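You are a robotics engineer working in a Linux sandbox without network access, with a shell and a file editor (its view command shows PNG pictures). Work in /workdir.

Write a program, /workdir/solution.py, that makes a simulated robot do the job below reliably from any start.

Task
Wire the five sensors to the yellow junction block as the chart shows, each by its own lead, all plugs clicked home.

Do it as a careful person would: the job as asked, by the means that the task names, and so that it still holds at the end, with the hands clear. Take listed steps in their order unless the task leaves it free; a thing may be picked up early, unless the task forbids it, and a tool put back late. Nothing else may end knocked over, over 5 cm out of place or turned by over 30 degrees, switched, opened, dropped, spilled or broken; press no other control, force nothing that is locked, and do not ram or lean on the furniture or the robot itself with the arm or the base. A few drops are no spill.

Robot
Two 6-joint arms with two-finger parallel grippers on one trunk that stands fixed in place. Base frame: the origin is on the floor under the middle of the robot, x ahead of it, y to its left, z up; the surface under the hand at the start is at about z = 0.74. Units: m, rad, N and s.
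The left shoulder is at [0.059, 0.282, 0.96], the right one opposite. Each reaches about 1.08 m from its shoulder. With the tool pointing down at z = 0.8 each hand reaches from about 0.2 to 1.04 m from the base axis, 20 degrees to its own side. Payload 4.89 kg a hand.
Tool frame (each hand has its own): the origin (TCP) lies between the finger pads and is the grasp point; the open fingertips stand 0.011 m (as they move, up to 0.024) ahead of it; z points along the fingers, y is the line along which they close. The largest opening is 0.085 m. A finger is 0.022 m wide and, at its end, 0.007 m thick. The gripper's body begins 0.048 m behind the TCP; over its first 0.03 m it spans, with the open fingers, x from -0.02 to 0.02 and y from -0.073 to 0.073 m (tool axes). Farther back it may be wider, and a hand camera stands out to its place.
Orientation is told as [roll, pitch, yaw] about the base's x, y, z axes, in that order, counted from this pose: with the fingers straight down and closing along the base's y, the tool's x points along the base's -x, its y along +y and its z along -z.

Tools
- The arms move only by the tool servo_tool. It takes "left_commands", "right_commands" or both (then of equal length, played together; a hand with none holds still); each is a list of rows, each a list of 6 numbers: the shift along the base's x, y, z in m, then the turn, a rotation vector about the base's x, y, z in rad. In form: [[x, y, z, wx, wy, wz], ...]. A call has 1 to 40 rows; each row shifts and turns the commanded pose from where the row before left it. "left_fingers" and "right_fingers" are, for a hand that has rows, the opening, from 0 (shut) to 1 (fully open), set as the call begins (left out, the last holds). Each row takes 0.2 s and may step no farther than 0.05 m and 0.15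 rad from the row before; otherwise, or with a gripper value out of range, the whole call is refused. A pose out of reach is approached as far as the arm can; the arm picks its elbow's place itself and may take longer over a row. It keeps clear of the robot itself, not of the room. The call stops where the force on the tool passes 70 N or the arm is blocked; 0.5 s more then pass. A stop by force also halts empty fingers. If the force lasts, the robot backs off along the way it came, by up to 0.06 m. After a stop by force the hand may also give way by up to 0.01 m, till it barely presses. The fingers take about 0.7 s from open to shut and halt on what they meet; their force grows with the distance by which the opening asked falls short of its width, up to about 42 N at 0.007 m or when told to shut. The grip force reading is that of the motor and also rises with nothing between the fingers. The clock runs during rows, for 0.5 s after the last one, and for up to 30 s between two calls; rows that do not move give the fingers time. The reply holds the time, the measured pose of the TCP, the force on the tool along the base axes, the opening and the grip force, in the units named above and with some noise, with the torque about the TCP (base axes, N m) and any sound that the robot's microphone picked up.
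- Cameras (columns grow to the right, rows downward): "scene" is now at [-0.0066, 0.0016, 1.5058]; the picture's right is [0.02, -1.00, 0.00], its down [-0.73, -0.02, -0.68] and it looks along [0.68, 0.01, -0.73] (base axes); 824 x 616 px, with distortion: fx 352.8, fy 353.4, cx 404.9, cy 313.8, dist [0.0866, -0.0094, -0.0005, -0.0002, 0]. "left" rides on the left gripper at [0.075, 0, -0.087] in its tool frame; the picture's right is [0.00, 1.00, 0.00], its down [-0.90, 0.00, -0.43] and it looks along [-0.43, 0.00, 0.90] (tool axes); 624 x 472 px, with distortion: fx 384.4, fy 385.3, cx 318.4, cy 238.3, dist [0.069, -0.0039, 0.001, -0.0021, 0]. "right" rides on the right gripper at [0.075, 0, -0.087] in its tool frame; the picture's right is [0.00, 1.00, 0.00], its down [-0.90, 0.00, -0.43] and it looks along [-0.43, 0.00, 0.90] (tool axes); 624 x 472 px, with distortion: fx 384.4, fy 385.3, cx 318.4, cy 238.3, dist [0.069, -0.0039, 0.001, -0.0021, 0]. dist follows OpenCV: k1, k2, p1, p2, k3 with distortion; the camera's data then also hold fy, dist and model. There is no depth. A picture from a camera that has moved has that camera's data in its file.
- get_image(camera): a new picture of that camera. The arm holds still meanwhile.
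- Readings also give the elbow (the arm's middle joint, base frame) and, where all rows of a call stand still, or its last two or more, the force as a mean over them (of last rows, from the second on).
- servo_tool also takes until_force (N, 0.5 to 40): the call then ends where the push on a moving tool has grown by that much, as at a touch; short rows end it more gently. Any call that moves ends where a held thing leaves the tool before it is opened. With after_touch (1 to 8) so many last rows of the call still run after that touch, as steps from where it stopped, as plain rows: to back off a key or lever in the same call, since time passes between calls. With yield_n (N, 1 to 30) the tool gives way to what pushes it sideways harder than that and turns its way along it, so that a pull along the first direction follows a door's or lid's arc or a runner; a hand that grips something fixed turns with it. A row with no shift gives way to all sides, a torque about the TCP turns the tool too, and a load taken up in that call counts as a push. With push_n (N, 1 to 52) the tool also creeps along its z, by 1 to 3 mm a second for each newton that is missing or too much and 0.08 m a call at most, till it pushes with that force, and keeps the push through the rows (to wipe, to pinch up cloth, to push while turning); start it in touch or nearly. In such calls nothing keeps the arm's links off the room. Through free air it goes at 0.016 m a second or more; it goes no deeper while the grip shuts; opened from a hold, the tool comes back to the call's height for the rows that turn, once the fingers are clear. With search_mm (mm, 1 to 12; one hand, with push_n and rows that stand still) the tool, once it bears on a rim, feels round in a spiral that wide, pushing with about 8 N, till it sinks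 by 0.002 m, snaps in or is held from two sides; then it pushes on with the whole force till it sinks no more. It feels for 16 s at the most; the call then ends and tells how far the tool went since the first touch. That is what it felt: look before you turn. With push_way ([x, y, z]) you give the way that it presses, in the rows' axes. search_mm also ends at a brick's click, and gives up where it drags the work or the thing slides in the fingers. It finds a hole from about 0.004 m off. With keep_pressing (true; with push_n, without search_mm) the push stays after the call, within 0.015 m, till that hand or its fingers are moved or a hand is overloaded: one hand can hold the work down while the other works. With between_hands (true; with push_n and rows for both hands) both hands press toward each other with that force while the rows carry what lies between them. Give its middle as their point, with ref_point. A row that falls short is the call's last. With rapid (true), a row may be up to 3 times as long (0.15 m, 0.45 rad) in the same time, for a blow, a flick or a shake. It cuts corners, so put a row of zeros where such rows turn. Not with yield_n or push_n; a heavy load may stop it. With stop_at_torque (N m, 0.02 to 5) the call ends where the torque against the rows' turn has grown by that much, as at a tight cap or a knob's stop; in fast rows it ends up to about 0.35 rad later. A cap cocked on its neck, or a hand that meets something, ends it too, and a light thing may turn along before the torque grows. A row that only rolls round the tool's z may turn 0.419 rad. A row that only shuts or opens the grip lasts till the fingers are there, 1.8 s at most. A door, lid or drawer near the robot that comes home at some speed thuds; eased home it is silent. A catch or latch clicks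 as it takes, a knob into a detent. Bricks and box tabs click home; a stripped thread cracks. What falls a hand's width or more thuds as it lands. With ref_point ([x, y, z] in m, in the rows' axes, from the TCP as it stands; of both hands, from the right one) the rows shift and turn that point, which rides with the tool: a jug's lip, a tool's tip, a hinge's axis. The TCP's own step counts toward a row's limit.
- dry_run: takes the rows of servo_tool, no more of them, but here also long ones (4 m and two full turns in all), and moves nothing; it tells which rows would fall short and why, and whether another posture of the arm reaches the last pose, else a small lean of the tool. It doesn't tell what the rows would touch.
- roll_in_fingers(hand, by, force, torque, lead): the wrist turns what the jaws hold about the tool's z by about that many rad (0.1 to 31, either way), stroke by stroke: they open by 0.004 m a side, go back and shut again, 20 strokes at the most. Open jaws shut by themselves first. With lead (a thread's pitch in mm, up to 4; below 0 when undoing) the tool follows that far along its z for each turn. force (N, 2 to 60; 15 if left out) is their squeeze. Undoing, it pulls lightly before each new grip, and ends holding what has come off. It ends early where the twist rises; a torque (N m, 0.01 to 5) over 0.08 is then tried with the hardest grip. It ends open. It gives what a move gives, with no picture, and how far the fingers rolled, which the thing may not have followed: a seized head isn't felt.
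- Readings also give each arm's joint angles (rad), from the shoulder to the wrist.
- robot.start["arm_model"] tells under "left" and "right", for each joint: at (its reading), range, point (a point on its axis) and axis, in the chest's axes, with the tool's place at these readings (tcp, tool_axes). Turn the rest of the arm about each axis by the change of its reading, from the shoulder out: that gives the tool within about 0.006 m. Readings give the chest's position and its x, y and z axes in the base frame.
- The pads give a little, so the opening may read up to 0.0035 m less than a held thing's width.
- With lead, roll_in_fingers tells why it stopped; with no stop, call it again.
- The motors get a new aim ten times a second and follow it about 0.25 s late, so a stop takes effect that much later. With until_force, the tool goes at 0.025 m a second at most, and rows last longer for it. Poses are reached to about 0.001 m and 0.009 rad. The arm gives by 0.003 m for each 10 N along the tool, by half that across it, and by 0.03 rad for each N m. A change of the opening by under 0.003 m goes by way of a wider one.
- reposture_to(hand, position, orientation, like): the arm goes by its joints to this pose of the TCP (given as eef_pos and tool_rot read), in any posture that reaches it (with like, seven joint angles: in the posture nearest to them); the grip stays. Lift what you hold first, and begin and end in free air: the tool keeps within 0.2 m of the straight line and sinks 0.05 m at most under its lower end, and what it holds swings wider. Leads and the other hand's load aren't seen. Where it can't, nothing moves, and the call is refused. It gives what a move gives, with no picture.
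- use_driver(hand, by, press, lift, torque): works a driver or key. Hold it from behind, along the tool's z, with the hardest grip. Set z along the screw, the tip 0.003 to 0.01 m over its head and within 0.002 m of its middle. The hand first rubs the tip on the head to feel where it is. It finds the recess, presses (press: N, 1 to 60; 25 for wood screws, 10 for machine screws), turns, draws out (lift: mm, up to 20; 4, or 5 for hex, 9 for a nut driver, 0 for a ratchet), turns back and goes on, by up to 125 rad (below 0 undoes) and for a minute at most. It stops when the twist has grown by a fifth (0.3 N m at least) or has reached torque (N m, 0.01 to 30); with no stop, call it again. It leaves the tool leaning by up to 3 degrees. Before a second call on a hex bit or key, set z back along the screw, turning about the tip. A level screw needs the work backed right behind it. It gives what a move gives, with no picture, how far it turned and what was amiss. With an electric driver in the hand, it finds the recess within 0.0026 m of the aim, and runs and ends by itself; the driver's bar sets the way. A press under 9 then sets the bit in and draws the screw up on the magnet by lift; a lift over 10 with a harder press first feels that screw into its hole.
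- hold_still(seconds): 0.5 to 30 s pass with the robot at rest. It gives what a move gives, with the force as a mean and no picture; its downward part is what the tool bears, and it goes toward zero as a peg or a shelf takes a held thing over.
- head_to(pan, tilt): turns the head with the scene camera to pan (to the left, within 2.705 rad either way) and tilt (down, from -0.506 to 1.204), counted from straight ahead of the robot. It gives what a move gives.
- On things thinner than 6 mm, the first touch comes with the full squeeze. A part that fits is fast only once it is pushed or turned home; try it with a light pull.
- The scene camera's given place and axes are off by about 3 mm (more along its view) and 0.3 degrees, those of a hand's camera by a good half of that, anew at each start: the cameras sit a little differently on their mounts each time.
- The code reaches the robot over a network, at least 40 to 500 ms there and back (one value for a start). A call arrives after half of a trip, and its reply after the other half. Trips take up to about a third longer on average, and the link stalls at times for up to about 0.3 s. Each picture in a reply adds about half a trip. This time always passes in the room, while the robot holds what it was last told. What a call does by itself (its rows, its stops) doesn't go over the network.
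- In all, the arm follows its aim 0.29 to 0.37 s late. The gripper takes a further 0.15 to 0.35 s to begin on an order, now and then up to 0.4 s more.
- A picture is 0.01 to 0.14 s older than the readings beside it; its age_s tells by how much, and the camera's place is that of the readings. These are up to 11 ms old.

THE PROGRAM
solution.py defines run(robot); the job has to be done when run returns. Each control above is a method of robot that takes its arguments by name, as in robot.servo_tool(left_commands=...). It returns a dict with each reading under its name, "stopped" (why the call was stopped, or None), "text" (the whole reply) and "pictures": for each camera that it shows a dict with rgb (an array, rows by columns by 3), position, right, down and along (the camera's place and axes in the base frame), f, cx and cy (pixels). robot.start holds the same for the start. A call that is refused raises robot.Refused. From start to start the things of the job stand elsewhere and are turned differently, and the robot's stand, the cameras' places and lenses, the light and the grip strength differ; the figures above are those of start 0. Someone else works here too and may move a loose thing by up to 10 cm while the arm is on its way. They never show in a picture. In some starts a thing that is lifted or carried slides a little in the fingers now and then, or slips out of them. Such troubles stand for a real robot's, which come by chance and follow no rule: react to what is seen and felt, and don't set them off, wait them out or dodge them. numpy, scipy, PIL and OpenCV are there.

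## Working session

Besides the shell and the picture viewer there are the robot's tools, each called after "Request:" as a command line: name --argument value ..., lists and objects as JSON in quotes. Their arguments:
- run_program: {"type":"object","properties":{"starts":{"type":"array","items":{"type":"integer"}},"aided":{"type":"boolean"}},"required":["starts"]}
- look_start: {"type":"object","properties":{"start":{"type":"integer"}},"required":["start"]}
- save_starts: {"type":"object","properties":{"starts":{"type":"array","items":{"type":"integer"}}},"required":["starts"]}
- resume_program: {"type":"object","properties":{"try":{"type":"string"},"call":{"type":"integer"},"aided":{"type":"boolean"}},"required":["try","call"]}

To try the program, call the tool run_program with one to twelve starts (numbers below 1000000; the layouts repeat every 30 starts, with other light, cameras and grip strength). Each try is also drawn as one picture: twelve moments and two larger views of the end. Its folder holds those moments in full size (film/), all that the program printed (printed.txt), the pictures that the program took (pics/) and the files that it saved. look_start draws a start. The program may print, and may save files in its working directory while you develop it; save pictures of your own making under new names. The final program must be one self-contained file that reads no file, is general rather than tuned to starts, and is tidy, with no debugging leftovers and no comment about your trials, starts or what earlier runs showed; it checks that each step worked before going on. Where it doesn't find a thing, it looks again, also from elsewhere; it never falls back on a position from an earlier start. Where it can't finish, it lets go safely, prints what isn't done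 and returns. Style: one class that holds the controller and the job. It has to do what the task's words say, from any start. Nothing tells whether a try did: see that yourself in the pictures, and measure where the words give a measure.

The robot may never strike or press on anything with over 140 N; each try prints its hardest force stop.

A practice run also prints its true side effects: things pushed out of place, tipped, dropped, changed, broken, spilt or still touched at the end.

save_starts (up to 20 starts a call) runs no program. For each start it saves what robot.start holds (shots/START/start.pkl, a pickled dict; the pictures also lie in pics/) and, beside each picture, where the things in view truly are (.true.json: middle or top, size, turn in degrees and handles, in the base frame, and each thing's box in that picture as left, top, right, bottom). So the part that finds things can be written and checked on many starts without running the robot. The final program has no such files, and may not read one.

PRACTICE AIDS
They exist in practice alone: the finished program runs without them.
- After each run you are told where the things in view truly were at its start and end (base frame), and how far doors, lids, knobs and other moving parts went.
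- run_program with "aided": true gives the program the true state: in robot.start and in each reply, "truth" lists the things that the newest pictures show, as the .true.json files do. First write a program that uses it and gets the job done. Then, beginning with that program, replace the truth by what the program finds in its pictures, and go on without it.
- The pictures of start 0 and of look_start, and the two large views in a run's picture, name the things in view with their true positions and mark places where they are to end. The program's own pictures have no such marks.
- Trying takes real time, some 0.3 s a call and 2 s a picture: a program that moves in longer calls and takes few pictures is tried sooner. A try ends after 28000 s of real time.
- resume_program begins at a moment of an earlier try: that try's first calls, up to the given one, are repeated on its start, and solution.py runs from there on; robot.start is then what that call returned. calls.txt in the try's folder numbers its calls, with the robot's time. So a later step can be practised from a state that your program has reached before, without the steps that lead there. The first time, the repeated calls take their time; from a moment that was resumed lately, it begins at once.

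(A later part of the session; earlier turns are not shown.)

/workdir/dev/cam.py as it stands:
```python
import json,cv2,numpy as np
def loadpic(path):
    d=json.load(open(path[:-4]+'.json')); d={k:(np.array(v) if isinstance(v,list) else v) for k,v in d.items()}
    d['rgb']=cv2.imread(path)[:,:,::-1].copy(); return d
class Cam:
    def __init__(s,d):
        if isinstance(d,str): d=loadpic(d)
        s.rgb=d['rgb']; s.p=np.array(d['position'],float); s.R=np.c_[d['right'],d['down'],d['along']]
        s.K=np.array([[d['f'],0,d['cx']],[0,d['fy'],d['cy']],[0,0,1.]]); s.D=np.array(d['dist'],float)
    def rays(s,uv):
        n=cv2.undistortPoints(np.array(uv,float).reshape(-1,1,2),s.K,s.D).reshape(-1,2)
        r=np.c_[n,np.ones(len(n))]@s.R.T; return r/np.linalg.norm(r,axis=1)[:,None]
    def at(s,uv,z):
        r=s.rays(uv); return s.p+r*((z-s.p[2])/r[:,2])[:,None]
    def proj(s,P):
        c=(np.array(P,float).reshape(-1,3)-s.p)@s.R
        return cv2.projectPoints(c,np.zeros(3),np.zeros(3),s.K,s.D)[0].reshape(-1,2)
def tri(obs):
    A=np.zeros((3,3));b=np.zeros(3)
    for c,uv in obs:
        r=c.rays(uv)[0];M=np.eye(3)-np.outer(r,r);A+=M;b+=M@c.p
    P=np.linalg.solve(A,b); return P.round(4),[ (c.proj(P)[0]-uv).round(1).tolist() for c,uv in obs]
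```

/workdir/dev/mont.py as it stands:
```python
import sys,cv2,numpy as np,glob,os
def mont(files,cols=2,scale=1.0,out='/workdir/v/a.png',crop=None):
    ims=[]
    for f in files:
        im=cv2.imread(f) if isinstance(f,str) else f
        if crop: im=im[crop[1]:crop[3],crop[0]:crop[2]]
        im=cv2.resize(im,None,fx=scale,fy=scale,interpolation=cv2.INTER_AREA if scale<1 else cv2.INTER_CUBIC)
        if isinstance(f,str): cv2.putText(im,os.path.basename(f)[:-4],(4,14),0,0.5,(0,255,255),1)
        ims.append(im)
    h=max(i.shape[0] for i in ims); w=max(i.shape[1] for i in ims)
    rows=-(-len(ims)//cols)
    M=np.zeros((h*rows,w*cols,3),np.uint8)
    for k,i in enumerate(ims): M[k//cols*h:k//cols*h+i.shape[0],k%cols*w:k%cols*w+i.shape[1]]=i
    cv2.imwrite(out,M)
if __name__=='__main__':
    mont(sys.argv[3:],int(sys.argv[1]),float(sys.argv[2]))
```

```bash
cd /workdir; for s in 13 18 24; do echo "== $s"; grep -E " tr |TROUBLE|!" runs/018_start$s/log.txt | cut -c1-130 | sed -e 's/A \[[^]]* \([0-9.]*\) *\]/h=\1/' | awk '{$2="";$3=""; print}' | tr -d '[](),' | paste - - ; done
```

```text
== 13
104.9   up h=0.188 29.0 -58.0 -180.0 np.float640.008 90	107.2   up h=0.228 29.0 -59.0 -220.0 np.float640.008 90
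108.8   up h=0.268 27.0 -60.0 -256.0 np.float640.012 73	110.5   up h=0.308 52.0 6.0 -292.0 np.float640.016 62
112.2   up h=0.349 51.0 3.0 -328.0 np.float640.021 49	113.9   up h=0.388 50.0 -2.0 -363.0 np.float640.025 34
115.7   up h=0.428 59.0 76.0 -400.0 np.float640.028 2	117.5   up h=0.468 58.0 73.0 -402.0 np.float640.066 2
117.5   'left hand out of reach approached as far as the arm can: row 1 row 1: joint 3 at its end 1 is at the shoulde	118.5   up h=0.468 52.0 69.0 -404.0 np.float640.064 2
119.6   wait h=0.468 51.0 67.0 -404.0 np.float640.064 3	120.8   wait h=0.468 51.0 67.0 -404.0 np.float640.064 3
121.8   wait h=0.468 51.0 67.0 -404.0 np.float640.064 3	123.0   wait h=0.468 51.0 67.0 -404.0 np.float640.064 3
124.1   wait h=0.468 51.0 67.0 -404.0 np.float640.064 3	125.2   wait h=0.468 51.0 67.0 -404.0 np.float640.064 3
126.3   wait h=0.468 51.0 67.0 -404.0 np.float640.064 3	127.4   wait h=0.468 51.0 67.0 -404.0 np.float640.064 3
128.5   wait h=0.468 51.0 67.0 -404.0 np.float640.064 3	129.7   wait h=0.468 51.0 67.0 -404.0 np.float640.064 3
130.8   wait h=0.468 51.0 67.0 -404.0 np.float640.064 3	131.9   wait h=0.468 51.0 67.0 -404.0 np.float640.064 3
133.0   wait h=0.468 51.0 67.0 -404.0 np.float640.064 3	134.1   wait h=0.468 51.0 67.0 -404.0 np.float640.064 3
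151.7   wait2 h=0.468 51.0 67.0 -404.0 np.float640.064 3	152.9   wait2 h=0.468 51.0 67.0 -404.0 np.float640.064 3
154.0   wait2 h=0.468 51.0 67.0 -404.0 np.float640.064 3	155.1   wait2 h=0.468 51.0 67.0 -404.0 np.float640.064 3
156.2   wait2 h=0.468 51.0 67.0 -404.0 np.float640.064 3	157.3   wait2 h=0.468 51.0 67.0 -404.0 np.float640.064 3
158.3   wait2 h=0.468 51.0 67.0 -404.0 np.float640.064 3	159.5   wait2 h=0.468 51.0 67.0 -404.0 np.float640.064 3
165.0   moved h=0.468 48.0 35.0 -404.0 np.float640.064 7	166.1   moved h=0.468 45.0 49.0 -404.0 np.float640.064 5
167.2   moved h=0.468 44.0 72.0 -404.0 np.float640.064 2	168.3   moved h=0.468 48.0 88.0 -403.0 np.float640.065 1
169.4   moved h=0.468 55.0 84.0 -403.0 np.float640.065 0	170.6   moved h=0.468 56.0 80.0 -403.0 np.float640.065 1
171.7   moved h=0.468 53.0 64.0 -404.0 np.float640.064 2	172.9   moved h=0.468 49.0 65.0 -404.0 np.float640.064 3
173.9   moved h=0.468 49.0 65.0 -404.0 np.float640.064 3	175.0   moved h=0.468 49.0 65.0 -404.0 np.float640.064 3
192.3   moved2 h=0.468 49.0 65.0 -404.0 np.float640.064 3	193.4   moved2 h=0.468 49.0 65.0 -404.0 np.float640.064 3
194.5   moved2 h=0.468 49.0 65.0 -404.0 np.float640.064 3	195.6   moved2 h=0.468 49.0 65.0 -404.0 np.float640.064 3
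196.7   moved2 h=0.468 49.0 65.0 -404.0 np.float640.064 3	197.8   moved2 h=0.468 49.0 65.0 -404.0 np.float640.064 3
== 18
100.2   up h=0.185 66.0 -1.0 -177.0 np.float640.008 90	102.1   up h=0.226 65.0 -0.0 -218.0 np.float640.008 90
103.9   up h=0.266 68.0 -2.0 -258.0 np.float640.008 90	103.9   'left hand out of reach approached as far as the arm can: row 2 row 2: joint 3 at its end 1 is at the shoulde
105.2   up h=0.274 68.0 -1.0 -262.0 np.float640.012 73	105.2   'left hand out of reach approached as far as the arm can: row 2 row 2: joint 3 at its end 1 is at the shoulde
106.4   up h=0.284 69.0 -2.0 -272.0 np.float640.012 73	106.4   'left hand out of reach approached as far as the arm can: row 2 row 2: joint 3 at its end 1 is at the shoulde
107.7   up h=0.293 70.0 -4.0 -281.0 np.float640.012 73	107.7   'left hand out of reach approached as far as the arm can: row 2 row 2: joint 3 at its end 1 is at the shoulde
109.0   up h=0.303 9.0 -72.0 -286.0 np.float640.017 60	109.0   'left hand out of reach approached as far as the arm can: row 2 row 2: joint 3 at its end 1 is at the shoulde
110.2   up h=0.312 9.0 -73.0 -294.0 np.float640.018 57	110.2   'left hand out of reach approached as far as the arm can: row 1 row 1: joint 3 at its end 1 is at the shoulde
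111.3   up h=0.316 9.0 -74.0 -297.0 np.float640.019 55	112.4   wait h=0.316 9.0 -74.0 -297.0 np.float640.019 55
113.4   wait h=0.316 9.0 -74.0 -297.0 np.float640.019 55	114.5   wait h=0.316 9.0 -74.0 -297.0 np.float640.019 55
115.6   wait h=0.316 9.0 -74.0 -297.0 np.float640.019 55	116.7   wait h=0.316 9.0 -74.0 -297.0 np.float640.019 55
117.8   wait h=0.316 9.0 -74.0 -297.0 np.float640.019 55	118.8   wait h=0.316 9.0 -74.0 -297.0 np.float640.019 55
119.9   wait h=0.316 9.0 -74.0 -297.0 np.float640.019 55	121.0   wait h=0.316 9.0 -74.0 -297.0 np.float640.019 55
122.0   wait h=0.316 9.0 -74.0 -297.0 np.float640.019 55	123.1   wait h=0.316 9.0 -74.0 -297.0 np.float640.019 55
124.2   wait h=0.316 9.0 -74.0 -297.0 np.float640.019 55	125.2   wait h=0.316 9.0 -74.0 -297.0 np.float640.019 55
126.3   wait h=0.316 9.0 -74.0 -297.0 np.float640.019 55	143.6   wait2 h=0.316 9.0 -74.0 -297.0 np.float640.019 55
144.7   wait2 h=0.316 9.0 -74.0 -297.0 np.float640.019 55	145.7   wait2 h=0.316 9.0 -74.0 -297.0 np.float640.019 55
146.8   wait2 h=0.316 9.0 -74.0 -297.0 np.float640.019 55	147.9   wait2 h=0.316 9.0 -74.0 -297.0 np.float640.019 55
149.0   wait2 h=0.316 9.0 -74.0 -297.0 np.float640.019 55	150.0   wait2 h=0.316 9.0 -74.0 -297.0 np.float640.019 55
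151.1   wait2 h=0.316 9.0 -74.0 -297.0 np.float640.019 55	156.4   moved h=0.316 16.0 -240.0 -300.0 np.float640.016 63
157.5   moved h=0.316 16.0 -240.0 -300.0 np.float640.016 63	158.6   moved h=0.316 16.0 -240.0 -300.0 np.float640.016 63
159.7   moved h=0.316 16.0 -240.0 -300.0 np.float640.016 63	160.7   moved h=0.316 16.0 -240.0 -300.0 np.float640.016 63
161.8   moved h=0.316 16.0 -240.0 -300.0 np.float640.016 63	162.9   moved h=0.316 16.0 -240.0 -300.0 np.float640.016 63
163.9   moved h=0.316 16.0 -240.0 -300.0 np.float640.016 63	165.0   moved h=0.316 16.0 -240.0 -300.0 np.float640.016 63
166.1   moved h=0.316 16.0 -240.0 -300.0 np.float640.016 63	183.1   moved2 h=0.316 16.0 -240.0 -300.0 np.float640.016 63
184.2   moved2 h=0.316 16.0 -240.0 -300.0 np.float640.016 63	185.3   moved2 h=0.316 16.0 -240.0 -300.0 np.float640.016 63
186.3   moved2 h=0.316 16.0 -240.0 -300.0 np.float640.016 63	187.4   moved2 h=0.316 16.0 -240.0 -300.0 np.float640.016 63
188.5   moved2 h=0.316 16.0 -240.0 -300.0 np.float640.016 63	
== 24
75.5   the black plug is not where it was	129.8   up h=0.187 -55.0 36.0 -179.0 np.float640.007 90
131.6   up h=0.227 -56.0 36.0 -219.0 np.float640.007 90	133.2   up h=0.266 -56.0 35.0 -259.0 np.float640.007 90
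134.8   up h=0.306 -55.0 38.0 -295.0 np.float640.011 73	136.3   up h=0.347 -59.0 37.0 -329.0 np.float640.018 56
137.9   up h=0.388 -45.0 -34.0 -363.0 np.float640.024 33	139.5   up h=0.426 -10.0 -104.0 -399.0 np.float640.027 1
141.1   up h=0.467 -13.0 -99.0 -404.0 np.float640.063 1	142.6   up h=0.507 -11.0 -87.0 -405.0 np.float640.102 2
143.6   wait h=0.507 -11.0 -83.0 -405.0 np.float640.102 3	144.6   wait h=0.507 -11.0 -83.0 -405.0 np.float640.102 3
145.6   wait h=0.507 -11.0 -83.0 -405.0 np.float640.102 3	146.6   wait h=0.507 -11.0 -83.0 -405.0 np.float640.102 3
147.5   wait h=0.507 -11.0 -83.0 -405.0 np.float640.102 3	148.7   wait h=0.507 -11.0 -83.0 -405.0 np.float640.102 3
149.7   wait h=0.507 -11.0 -83.0 -405.0 np.float640.102 3	150.7   wait h=0.507 -11.0 -83.0 -405.0 np.float640.102 3
151.6   wait h=0.507 -11.0 -83.0 -405.0 np.float640.102 3	152.6   wait h=0.507 -11.0 -83.0 -405.0 np.float640.102 3
153.6   wait h=0.507 -11.0 -83.0 -405.0 np.float640.102 3	154.6   wait h=0.507 -11.0 -83.0 -405.0 np.float640.102 3
155.6   wait h=0.507 -11.0 -83.0 -405.0 np.float640.102 3	156.5   wait h=0.507 -11.0 -83.0 -405.0 np.float640.102 3
173.4   wait2 h=0.507 -11.0 -83.0 -405.0 np.float640.102 3	174.4   wait2 h=0.507 -11.0 -83.0 -405.0 np.float640.102 3
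175.4   wait2 h=0.507 -11.0 -83.0 -405.0 np.float640.102 3	176.3   wait2 h=0.507 -11.0 -83.0 -405.0 np.float640.102 3
177.3   wait2 h=0.507 -11.0 -83.0 -405.0 np.float640.102 3	178.3   wait2 h=0.507 -11.0 -83.0 -405.0 np.float640.102 3
179.3   wait2 h=0.507 -11.0 -83.0 -405.0 np.float640.102 3	180.3   wait2 h=0.507 -11.0 -83.0 -405.0 np.float640.102 3
185.4   moved h=0.507 -7.0 -71.0 -406.0 np.float640.1 4	186.4   moved h=0.507 -11.0 -102.0 -404.0 np.float640.102 1
187.4   moved h=0.507 -13.0 -100.0 -404.0 np.float640.102 1	188.4   moved h=0.507 -10.0 -71.0 -406.0 np.float640.1 4
189.4   moved h=0.507 -7.0 -64.0 -406.0 np.float640.1 5	190.3   moved h=0.507 -10.0 -86.0 -405.0 np.float640.101 2
191.3   moved h=0.507 -12.0 -93.0 -405.0 np.float640.101 1	192.3   moved h=0.507 -10.0 -81.0 -406.0 np.float640.1 3
193.3   moved h=0.507 -10.0 -82.0 -405.0 np.float640.101 3	194.2   moved h=0.507 -10.0 -82.0 -405.0 np.float640.101 3
211.0   moved2 h=0.507 -10.0 -82.0 -405.0 np.float640.101 3	212.0   moved2 h=0.507 -10.0 -82.0 -405.0 np.float640.101 3
213.0   moved2 h=0.507 -10.0 -82.0 -405.0 np.float640.101 3	214.0   moved2 h=0.507 -10.0 -82.0 -405.0 np.float640.101 3
214.9   moved2 h=0.507 -10.0 -82.0 -405.0 np.float640.101 3	215.9   moved2 h=0.507 -10.0 -82.0 -405.0 np.float640.101 3
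```

```bash
cd /workdir; grep -n "" runs/017_start18/calls.txt | sed -n 50,62p | cut -c1-200; cat > solution.py <<'EOF'
import numpy as np
def run(robot):
    print(robot.start["left_eef_pos"], robot.start["left_width"], robot.start["left_wrist_force"])
    for k in range(14):
        r = robot.servo_tool(left_commands=[[0,0,0.001,0,0,0]]*1+[[0]*6])
        print(k, r["left_eef_pos"][2], r["left_wrist_force"], r["left_width"], [l for l in r["text"].splitlines() if l.startswith("heard")])
    r = robot.servo_tool(left_commands=[[0,0,0.003,0,0,0]]*8)
    print(r["left_eef_pos"][2], r["left_wrist_force"], r["left_width"], [l for l in r["text"].splitlines() if l.startswith("heard")])
    robot.get_image(camera="left")
EOF
```

```text
50:50 135.9 s servo_tool
51:51 139.2 s servo_tool
52:52 143.7 s servo_tool
53:53 145.0 s servo_tool
54:54 146.3 s servo_tool
55:55 147.6 s servo_tool
56:56 148.8 s servo_tool
57:57 150.9 s servo_tool
58:58 153.0 s servo_tool
59:59 156.7 s servo_tool
60:60 161.1 s servo_tool
61:61 161.2 s get_image
62:62 165.8 s servo_tool
```

Request:
resume_program --try "017_start18" --call 54

```text
start 18: the program ran to its end; ended at 165 s after 16 calls; force stops 0; side effects: blue lead a is still touched; picture: runs/019_start18/film.png
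truly, at the start (base frame, m): green lead middle [0.476, 0.303, 0.744]; green plug middle [0.426, 0.184, 0.747], turned 168.0 degrees; green plug middle [0.473, 0.175, 0.747], turned 170.0 degrees; orange lead middle [0.702, -0.403, 0.743]; orange plug middle [0.681, -0.276, 0.747], turned -1.0 degrees; orange plug middle [0.729, -0.277, 0.747], turned -1.0 degrees; black lead middle [0.677, 0.318, 0.743]; black plug middle [0.649, 0.193, 0.747], turned 178.0 degrees; black plug middle [0.697, 0.191, 0.747], turned -2.0 degrees; blue lead middle [0.389, -0.292, 0.74]; blue plug middle [0.428, -0.169, 0.747], turned -29.0 degrees; blue plug middle [0.47, -0.193, 0.747], turned -29.0 degrees; red lead middle [0.514, 0.283, 0.745]; red plug middle [0.55, 0.16, 0.747], turned 25.0 degrees; red plug middle [0.592, 0.181, 0.747], turned 27.0 degrees; wiring chart middle [0.886, 0.052, 0.873], turned -89.0 degrees
truly, at the end (base frame, m): green lead middle [0.476, 0.303, 0.744]; green plug middle [0.426, 0.184, 0.747], turned 168.0 degrees; green plug middle [0.473, 0.175, 0.747], turned 170.0 degrees; orange lead middle [0.702, -0.403, 0.743]; orange plug middle [0.681, -0.276, 0.747], turned -1.0 degrees; orange plug middle [0.729, -0.277, 0.747], turned -1.0 degrees; black lead middle [0.677, 0.318, 0.743]; black plug middle [0.649, 0.193, 0.747], turned 178.0 degrees; black plug middle [0.697, 0.191, 0.747], turned -2.0 degrees; blue lead middle [0.516, -0.076, 0.791]; blue plug middle [0.565, 0.006, 0.827], turned -75.0 degrees; blue plug middle [0.517, -0.247, 0.748], turned 4.0 degrees; red lead middle [0.514, 0.283, 0.745]; red plug middle [0.55, 0.16, 0.747], turned 25.0 degrees; red plug middle [0.592, 0.181, 0.747], turned 27.0 degrees; wiring chart middle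 [0.886, 0.052, 0.873], turned -89.0 degrees
[0.5659, 0.0228, 0.8034] 0.0145 [3.6, 4.7, 0.2]
0 0.8034 [4.0, 3.9, -1.2] 0.0145 []
1 0.8034 [3.7, 2.5, -1.9] 0.0145 []
2 0.8034 [4.6, 1.6, -5.1] 0.0145 []
3 0.8035 [2.2, 2.7, -6.8] 0.0145 []
4 0.8042 [4.6, -1.2, -10.6] 0.0145 []
5 0.8043 [5.2, -1.5, -10.4] 0.0145 []
6 0.806 [3.7, -0.9, -9.8] 0.0145 []
7 0.8067 [2.8, -0.8, -10.9] 0.0145 []
8 0.8117 [0.6, 0.0, -0.3] 0.0145 ['heard: pop']
9 0.8127 [-0.9, -0.8, -1.1] 0.0145 []
10 0.8138 [0.0, -0.2, 1.0] 0.0145 []
11 0.8146 [0.2, 0.4, -0.7] 0.0145 []
12 0.8151 [-0.1, 0.0, 0.8] 0.0145 []
13 0.816 [0.3, -0.6, -0.3] 0.0145 []
0.8413 [0.4, 0.6, 0.5] 0.0145 []
```

```bash
cd /workdir; cat dev/stats.py | head -20; python - <<'EOF'
import json,glob,numpy as np
np.set_printoptions(suppress=True,precision=2,linewidth=200)
names=set()
P=[];C=[]
for n in range(30):
    T=json.load(open(f'shots/{n}/pics/000_scene.true.json'))['things']
    names|={t['name'] for t in T}
    b=[t for t in T if 'block' in t['name']]
    if not b: continue
    c=np.array(b[0]['centre'])
    P+=[np.array(t['centre'])-c for t in T if t['name'].endswith('plug')]
    C+=[np.array(k)-c for t in T if t['name'].endswith('lead') for k in t['corners']]
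print(names)
if P:
  P=np.array(P);C=np.array(C)
  for A in (P,C): print(np.percentile(A[:,0],[0,5,50,95,100]),np.percentile(abs(A[:,1]),[0,5,50,95,100]))
EOF
python dev/mont.py 3 0.7 runs/017_start18/pics/03[158]_*.png runs/018_start24/pics/03[1-9]_*.png
```

```text
import json,pickle,numpy as np,cv2
from cam import *
for s in list(range(34))+[60,61]:
    st=pickle.load(open(f'../shots/{s}/start.pkl','rb'))
    T={}
    for c in ('scene','left','right'):
        for t in json.load(open(f'../shots/{s}/pics/000_{c}.true.json'))['things']:
            T[(t['name'],tuple(t['centre']))]=t
    pl=[t for t in T.values() if 'plug' in t['name']]
    z=np.median([t['centre'][2] for t in pl])
    c=Cam(st['pictures']['scene'])
    hsv=cv2.cvtColor(c.rgb,cv2.COLOR_RGB2HSV)
    m=((hsv[...,0]>22)&(hsv[...,0]<36)&(hsv[...,1]>130)&(hsv[...,2]>90)).astype(np.uint8)
    n,l,S,_=cv2.connectedComponentsWithStats(m); k=1+np.argmax(S[1:,4]); v,u=np.nonzero(l==k)
    P=c.at(np.c_[u,v],z+0.015); mu=P.mean(0); e=np.linalg.eigh(np.cov(P[:,:2].T))[1][:,1]; e*=np.sign(e[1])
    ch=[t for t in T.values() if 'chart' in t['name']]
    print(s,'z',z,'blk',mu[:2].round(3),'yaw %.0f'%np.degrees(np.arctan2(-e[0],e[1])),'f',st['pictures']['scene']['f'],st['pictures']['left']['f'],st['pictures']['right']['f'],'chest',st['chest position'],'x',min(t['centre'][0] for t in pl),max(t['centre'][0] for t in pl),'|y|',min(abs(t['centre'][1]) for t in pl),max(abs(t['centre'][1]) for t in pl),[ (t['centre'],t['yaw']) for t in ch], set(t['tilt'] for t in pl))
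{'red lead', 'black lead', 'green plug', 'red plug', 'black plug', 'orange lead', 'blue lead', 'green lead', 'orange plug', 'blue plug', 'wiring chart'}
```

View /workdir/v/a.png

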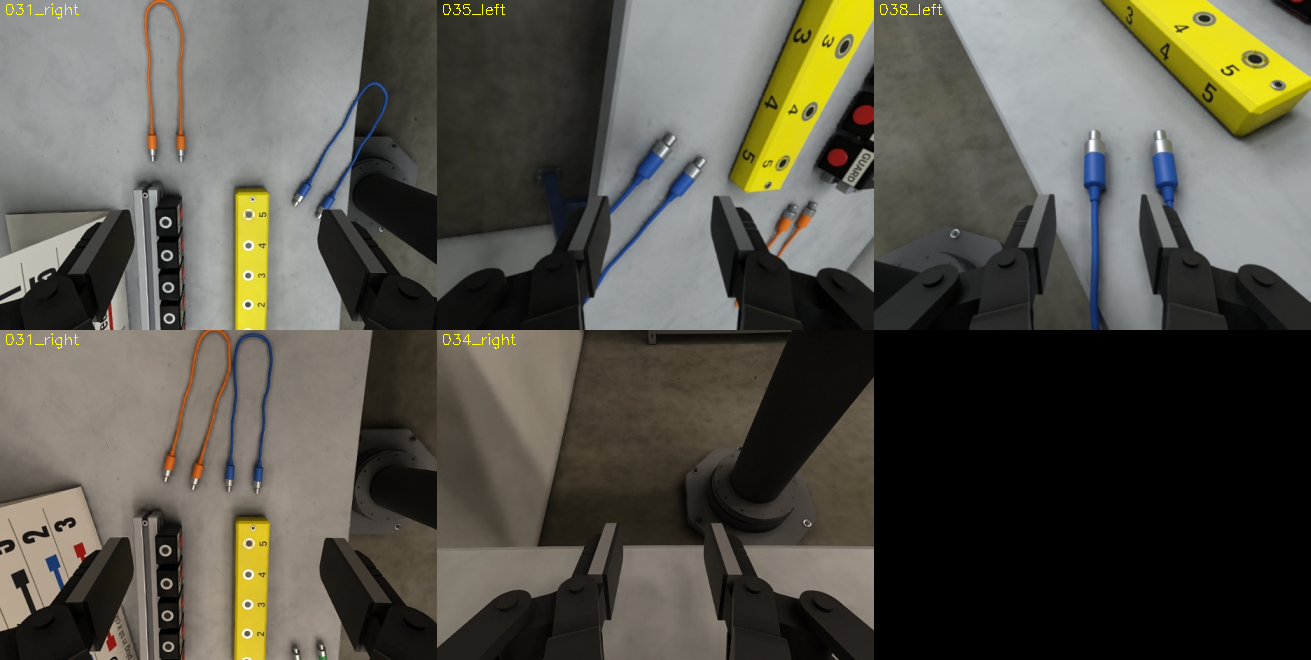

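```bash
cd /workdir; grep -v " tr " runs/018_start24/log.txt | cut -c1-220 | sed -n 1p\;5,12p; python dev/mont.py 2 1 runs/018_start24/pics/02[6-9]_*.png runs/018_start24/pics/031_right.png; cd dev; python stats.py | cut -c1-50,100-170 | head -30
```

```text
  39.2 c16 sockets [ 0.6158  0.0999  0.7726 -0.0014  0.75    0.0996  0.803  -0.0005] [-1.   0.3  2.3 -2.3 -0.9  2.3 -1.8 -1.4 -1.5 -6.2 -0.8 -0.1] 54 1.5436
  67.1 c24 buried {'green', 'red'} {'green': 1, 'black': 2, 'red': 2, 'orange': 2, 'blue': 2}
  67.1 c24 first black {cost=2.7033 plug={colour=black seam=[ 0.395  -0.3272  0.7481] way=[-1.      0.0063  0.    ] doubt=0.1331} hand=right slant=0.6109 toward=1.5708} [-0.091 -0.352  0.   ] -1.0
  75.5 c26 TROUBLE the black plug is not where it was
  95.2 c34 buried {'green', 'red', 'black'} {'black': 2, 'green': 1, 'red': 2, 'orange': 2, 'blue': 2}
  95.2 c34 first blue {cost=3.2032 plug={colour=blue seam=[ 0.6499 -0.117   0.7481] way=[0.0562 0.9984 0.    ] doubt=0.0454} hand=right slant=0.6109 toward=2.0944} [-0.09  -0.184  0.   ] -1.0
 113.3 c39   fit blue err [-0.2  0.4  1.5] tilt 88.4 90 doubt 0.0781
 122.8 c44   down [-0.      0.0002 -0.0001] [-0.7  0.7  0.4] None
 125.1 c45   grip 0.0148 30.6 [0.2 0.1 0. ] {colour=blue seam=[-0.0005  0.      0.0272] way=[0.5737 0.     0.819 ] hand=right}
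0 z 0.747 blk [ 0.701 -0.001] yaw -0 f 352.8 384.4y| 0.133 0.254 [] {90}
1 z 0.747 blk [0.613 0.005] yaw -0 f 353.5 384.4 3y| 0.197 0.267 [([0.937, -0.09, 0.873], -97.0)] {90, 93}
2 z 0.747 blk [ 0.747 -0.05 ] yaw 0 f 340.9 384.4 | 0.049 0.252 [] {90}
3 z 0.747 blk [0.612 0.049] yaw 1 f 300.6 384.4 38142 0.334 [] {89, 90}
4 z 0.747 blk [0.608 0.052] yaw 0 f 349.5 384.4 38 0.07 0.285 [] {90}
5 z 0.747 blk [ 0.755 -0.097] yaw -0 f 374.6 384.4 0.102 0.377 [] {90}
6 z 0.747 blk [ 0.555 -0.104] yaw 0 f 299.9 384.4 | 0.114 0.327 [([0.887, -0.228, 0.873], -95.0)] {90}
7 z 0.747 blk [ 0.609 -0.001] yaw 0 f 370.8 384.4  0.152 0.311 [] {89, 90}
8 z 0.747 blk [ 0.667 -0.099] yaw -1 f 334.2 384.4.8 |y| 0.022 0.354 [] {90}
9 z 0.747 blk [0.712 0.054] yaw 0 f 376.6 384.4 38172 0.339 [] {89, 90}
10 z 0.747 blk [ 0.658 -0.044] yaw 0 f 392.0 384.4 |y| 0.137 0.256 [] {89, 90}
11 z 0.747 blk [ 0.766 -0.004] yaw 0 f 419.5 384.4956 |y| 0.187 0.265 [] {90}
12 z 0.747 blk [0.701 0.048] yaw -0 f 324.2 384.4 y| 0.166 0.336 [] {90}
13 z 0.747 blk [0.764 0.062] yaw -0 f 395.8 384.4 |y| 0.128 0.324 [] {90}
14 z 0.747 blk [0.555 0.006] yaw 0 f 399.4 384.4 3|y| 0.148 0.289 [([0.905, 0.044, 0.873], -82.0)] {90}
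15 z 0.747 blk [ 0.706 -0.046] yaw 0 f 332.8 384.4| 0.13 0.263 [] {90}
16 z 0.747 blk [0.608 0.048] yaw 0 f 364.6 384.4 3|y| 0.149 0.279 [] {90}
17 z 0.747 blk [0.651 0.055] yaw -0 f 315.2 384.4 y| 0.139 0.33 [] {90}
18 z 0.747 blk [ 0.562 -0.051] yaw 0 f 396.3 384.4|y| 0.16 0.277 [([0.886, 0.052, 0.873], -89.0)] {90}
19 z 0.747 blk [0.558 0.005] yaw -0 f 331.9 384.4  0.104 0.286 [] {90}
20 z 0.747 blk [0.708 0.002] yaw -1 f 316.6 384.4  0.177 0.276 [] {90}
21 z 0.747 blk [0.661 0.053] yaw 0 f 348.4 384.4 36 |y| 0.174 0.318 [] {90}
22 z 0.747 blk [0.762 0.048] yaw 0 f 340.1 384.4 3.07 0.294 [] {90}
23 z 0.747 blk [ 0.563 -0.04 ] yaw -0 f 305.0 384.| 0.052 0.316 [([0.911, -0.065, 0.873], -81.0)] {90}
24 z 0.747 blk [0.618 0.102] yaw 1 f 379.7 384.4 30.12 0.331 [] {90}
25 z 0.747 blk [0.756 0.053] yaw 0 f 365.2 384.4 3 0.165 0.268 [] {89, 90}
26 z 0.747 blk [ 0.761 -0.053] yaw -1 f 383.0 384.y| 0.186 0.32 [] {90}
27 z 0.747 blk [ 0.661 -0.103] yaw -0 f 353.7 384.0.778 |y| 0.037 0.326 [] {90}
28 z 0.747 blk [0.753 0.045] yaw 0 f 400.3 384.4 33 |y| 0.129 0.314 [] {90, 94}
29 z 0.747 blk [0.662 0.01 ] yaw -0 f 378.7 384.4 26 |y| 0.109 0.266 [] {90}
```

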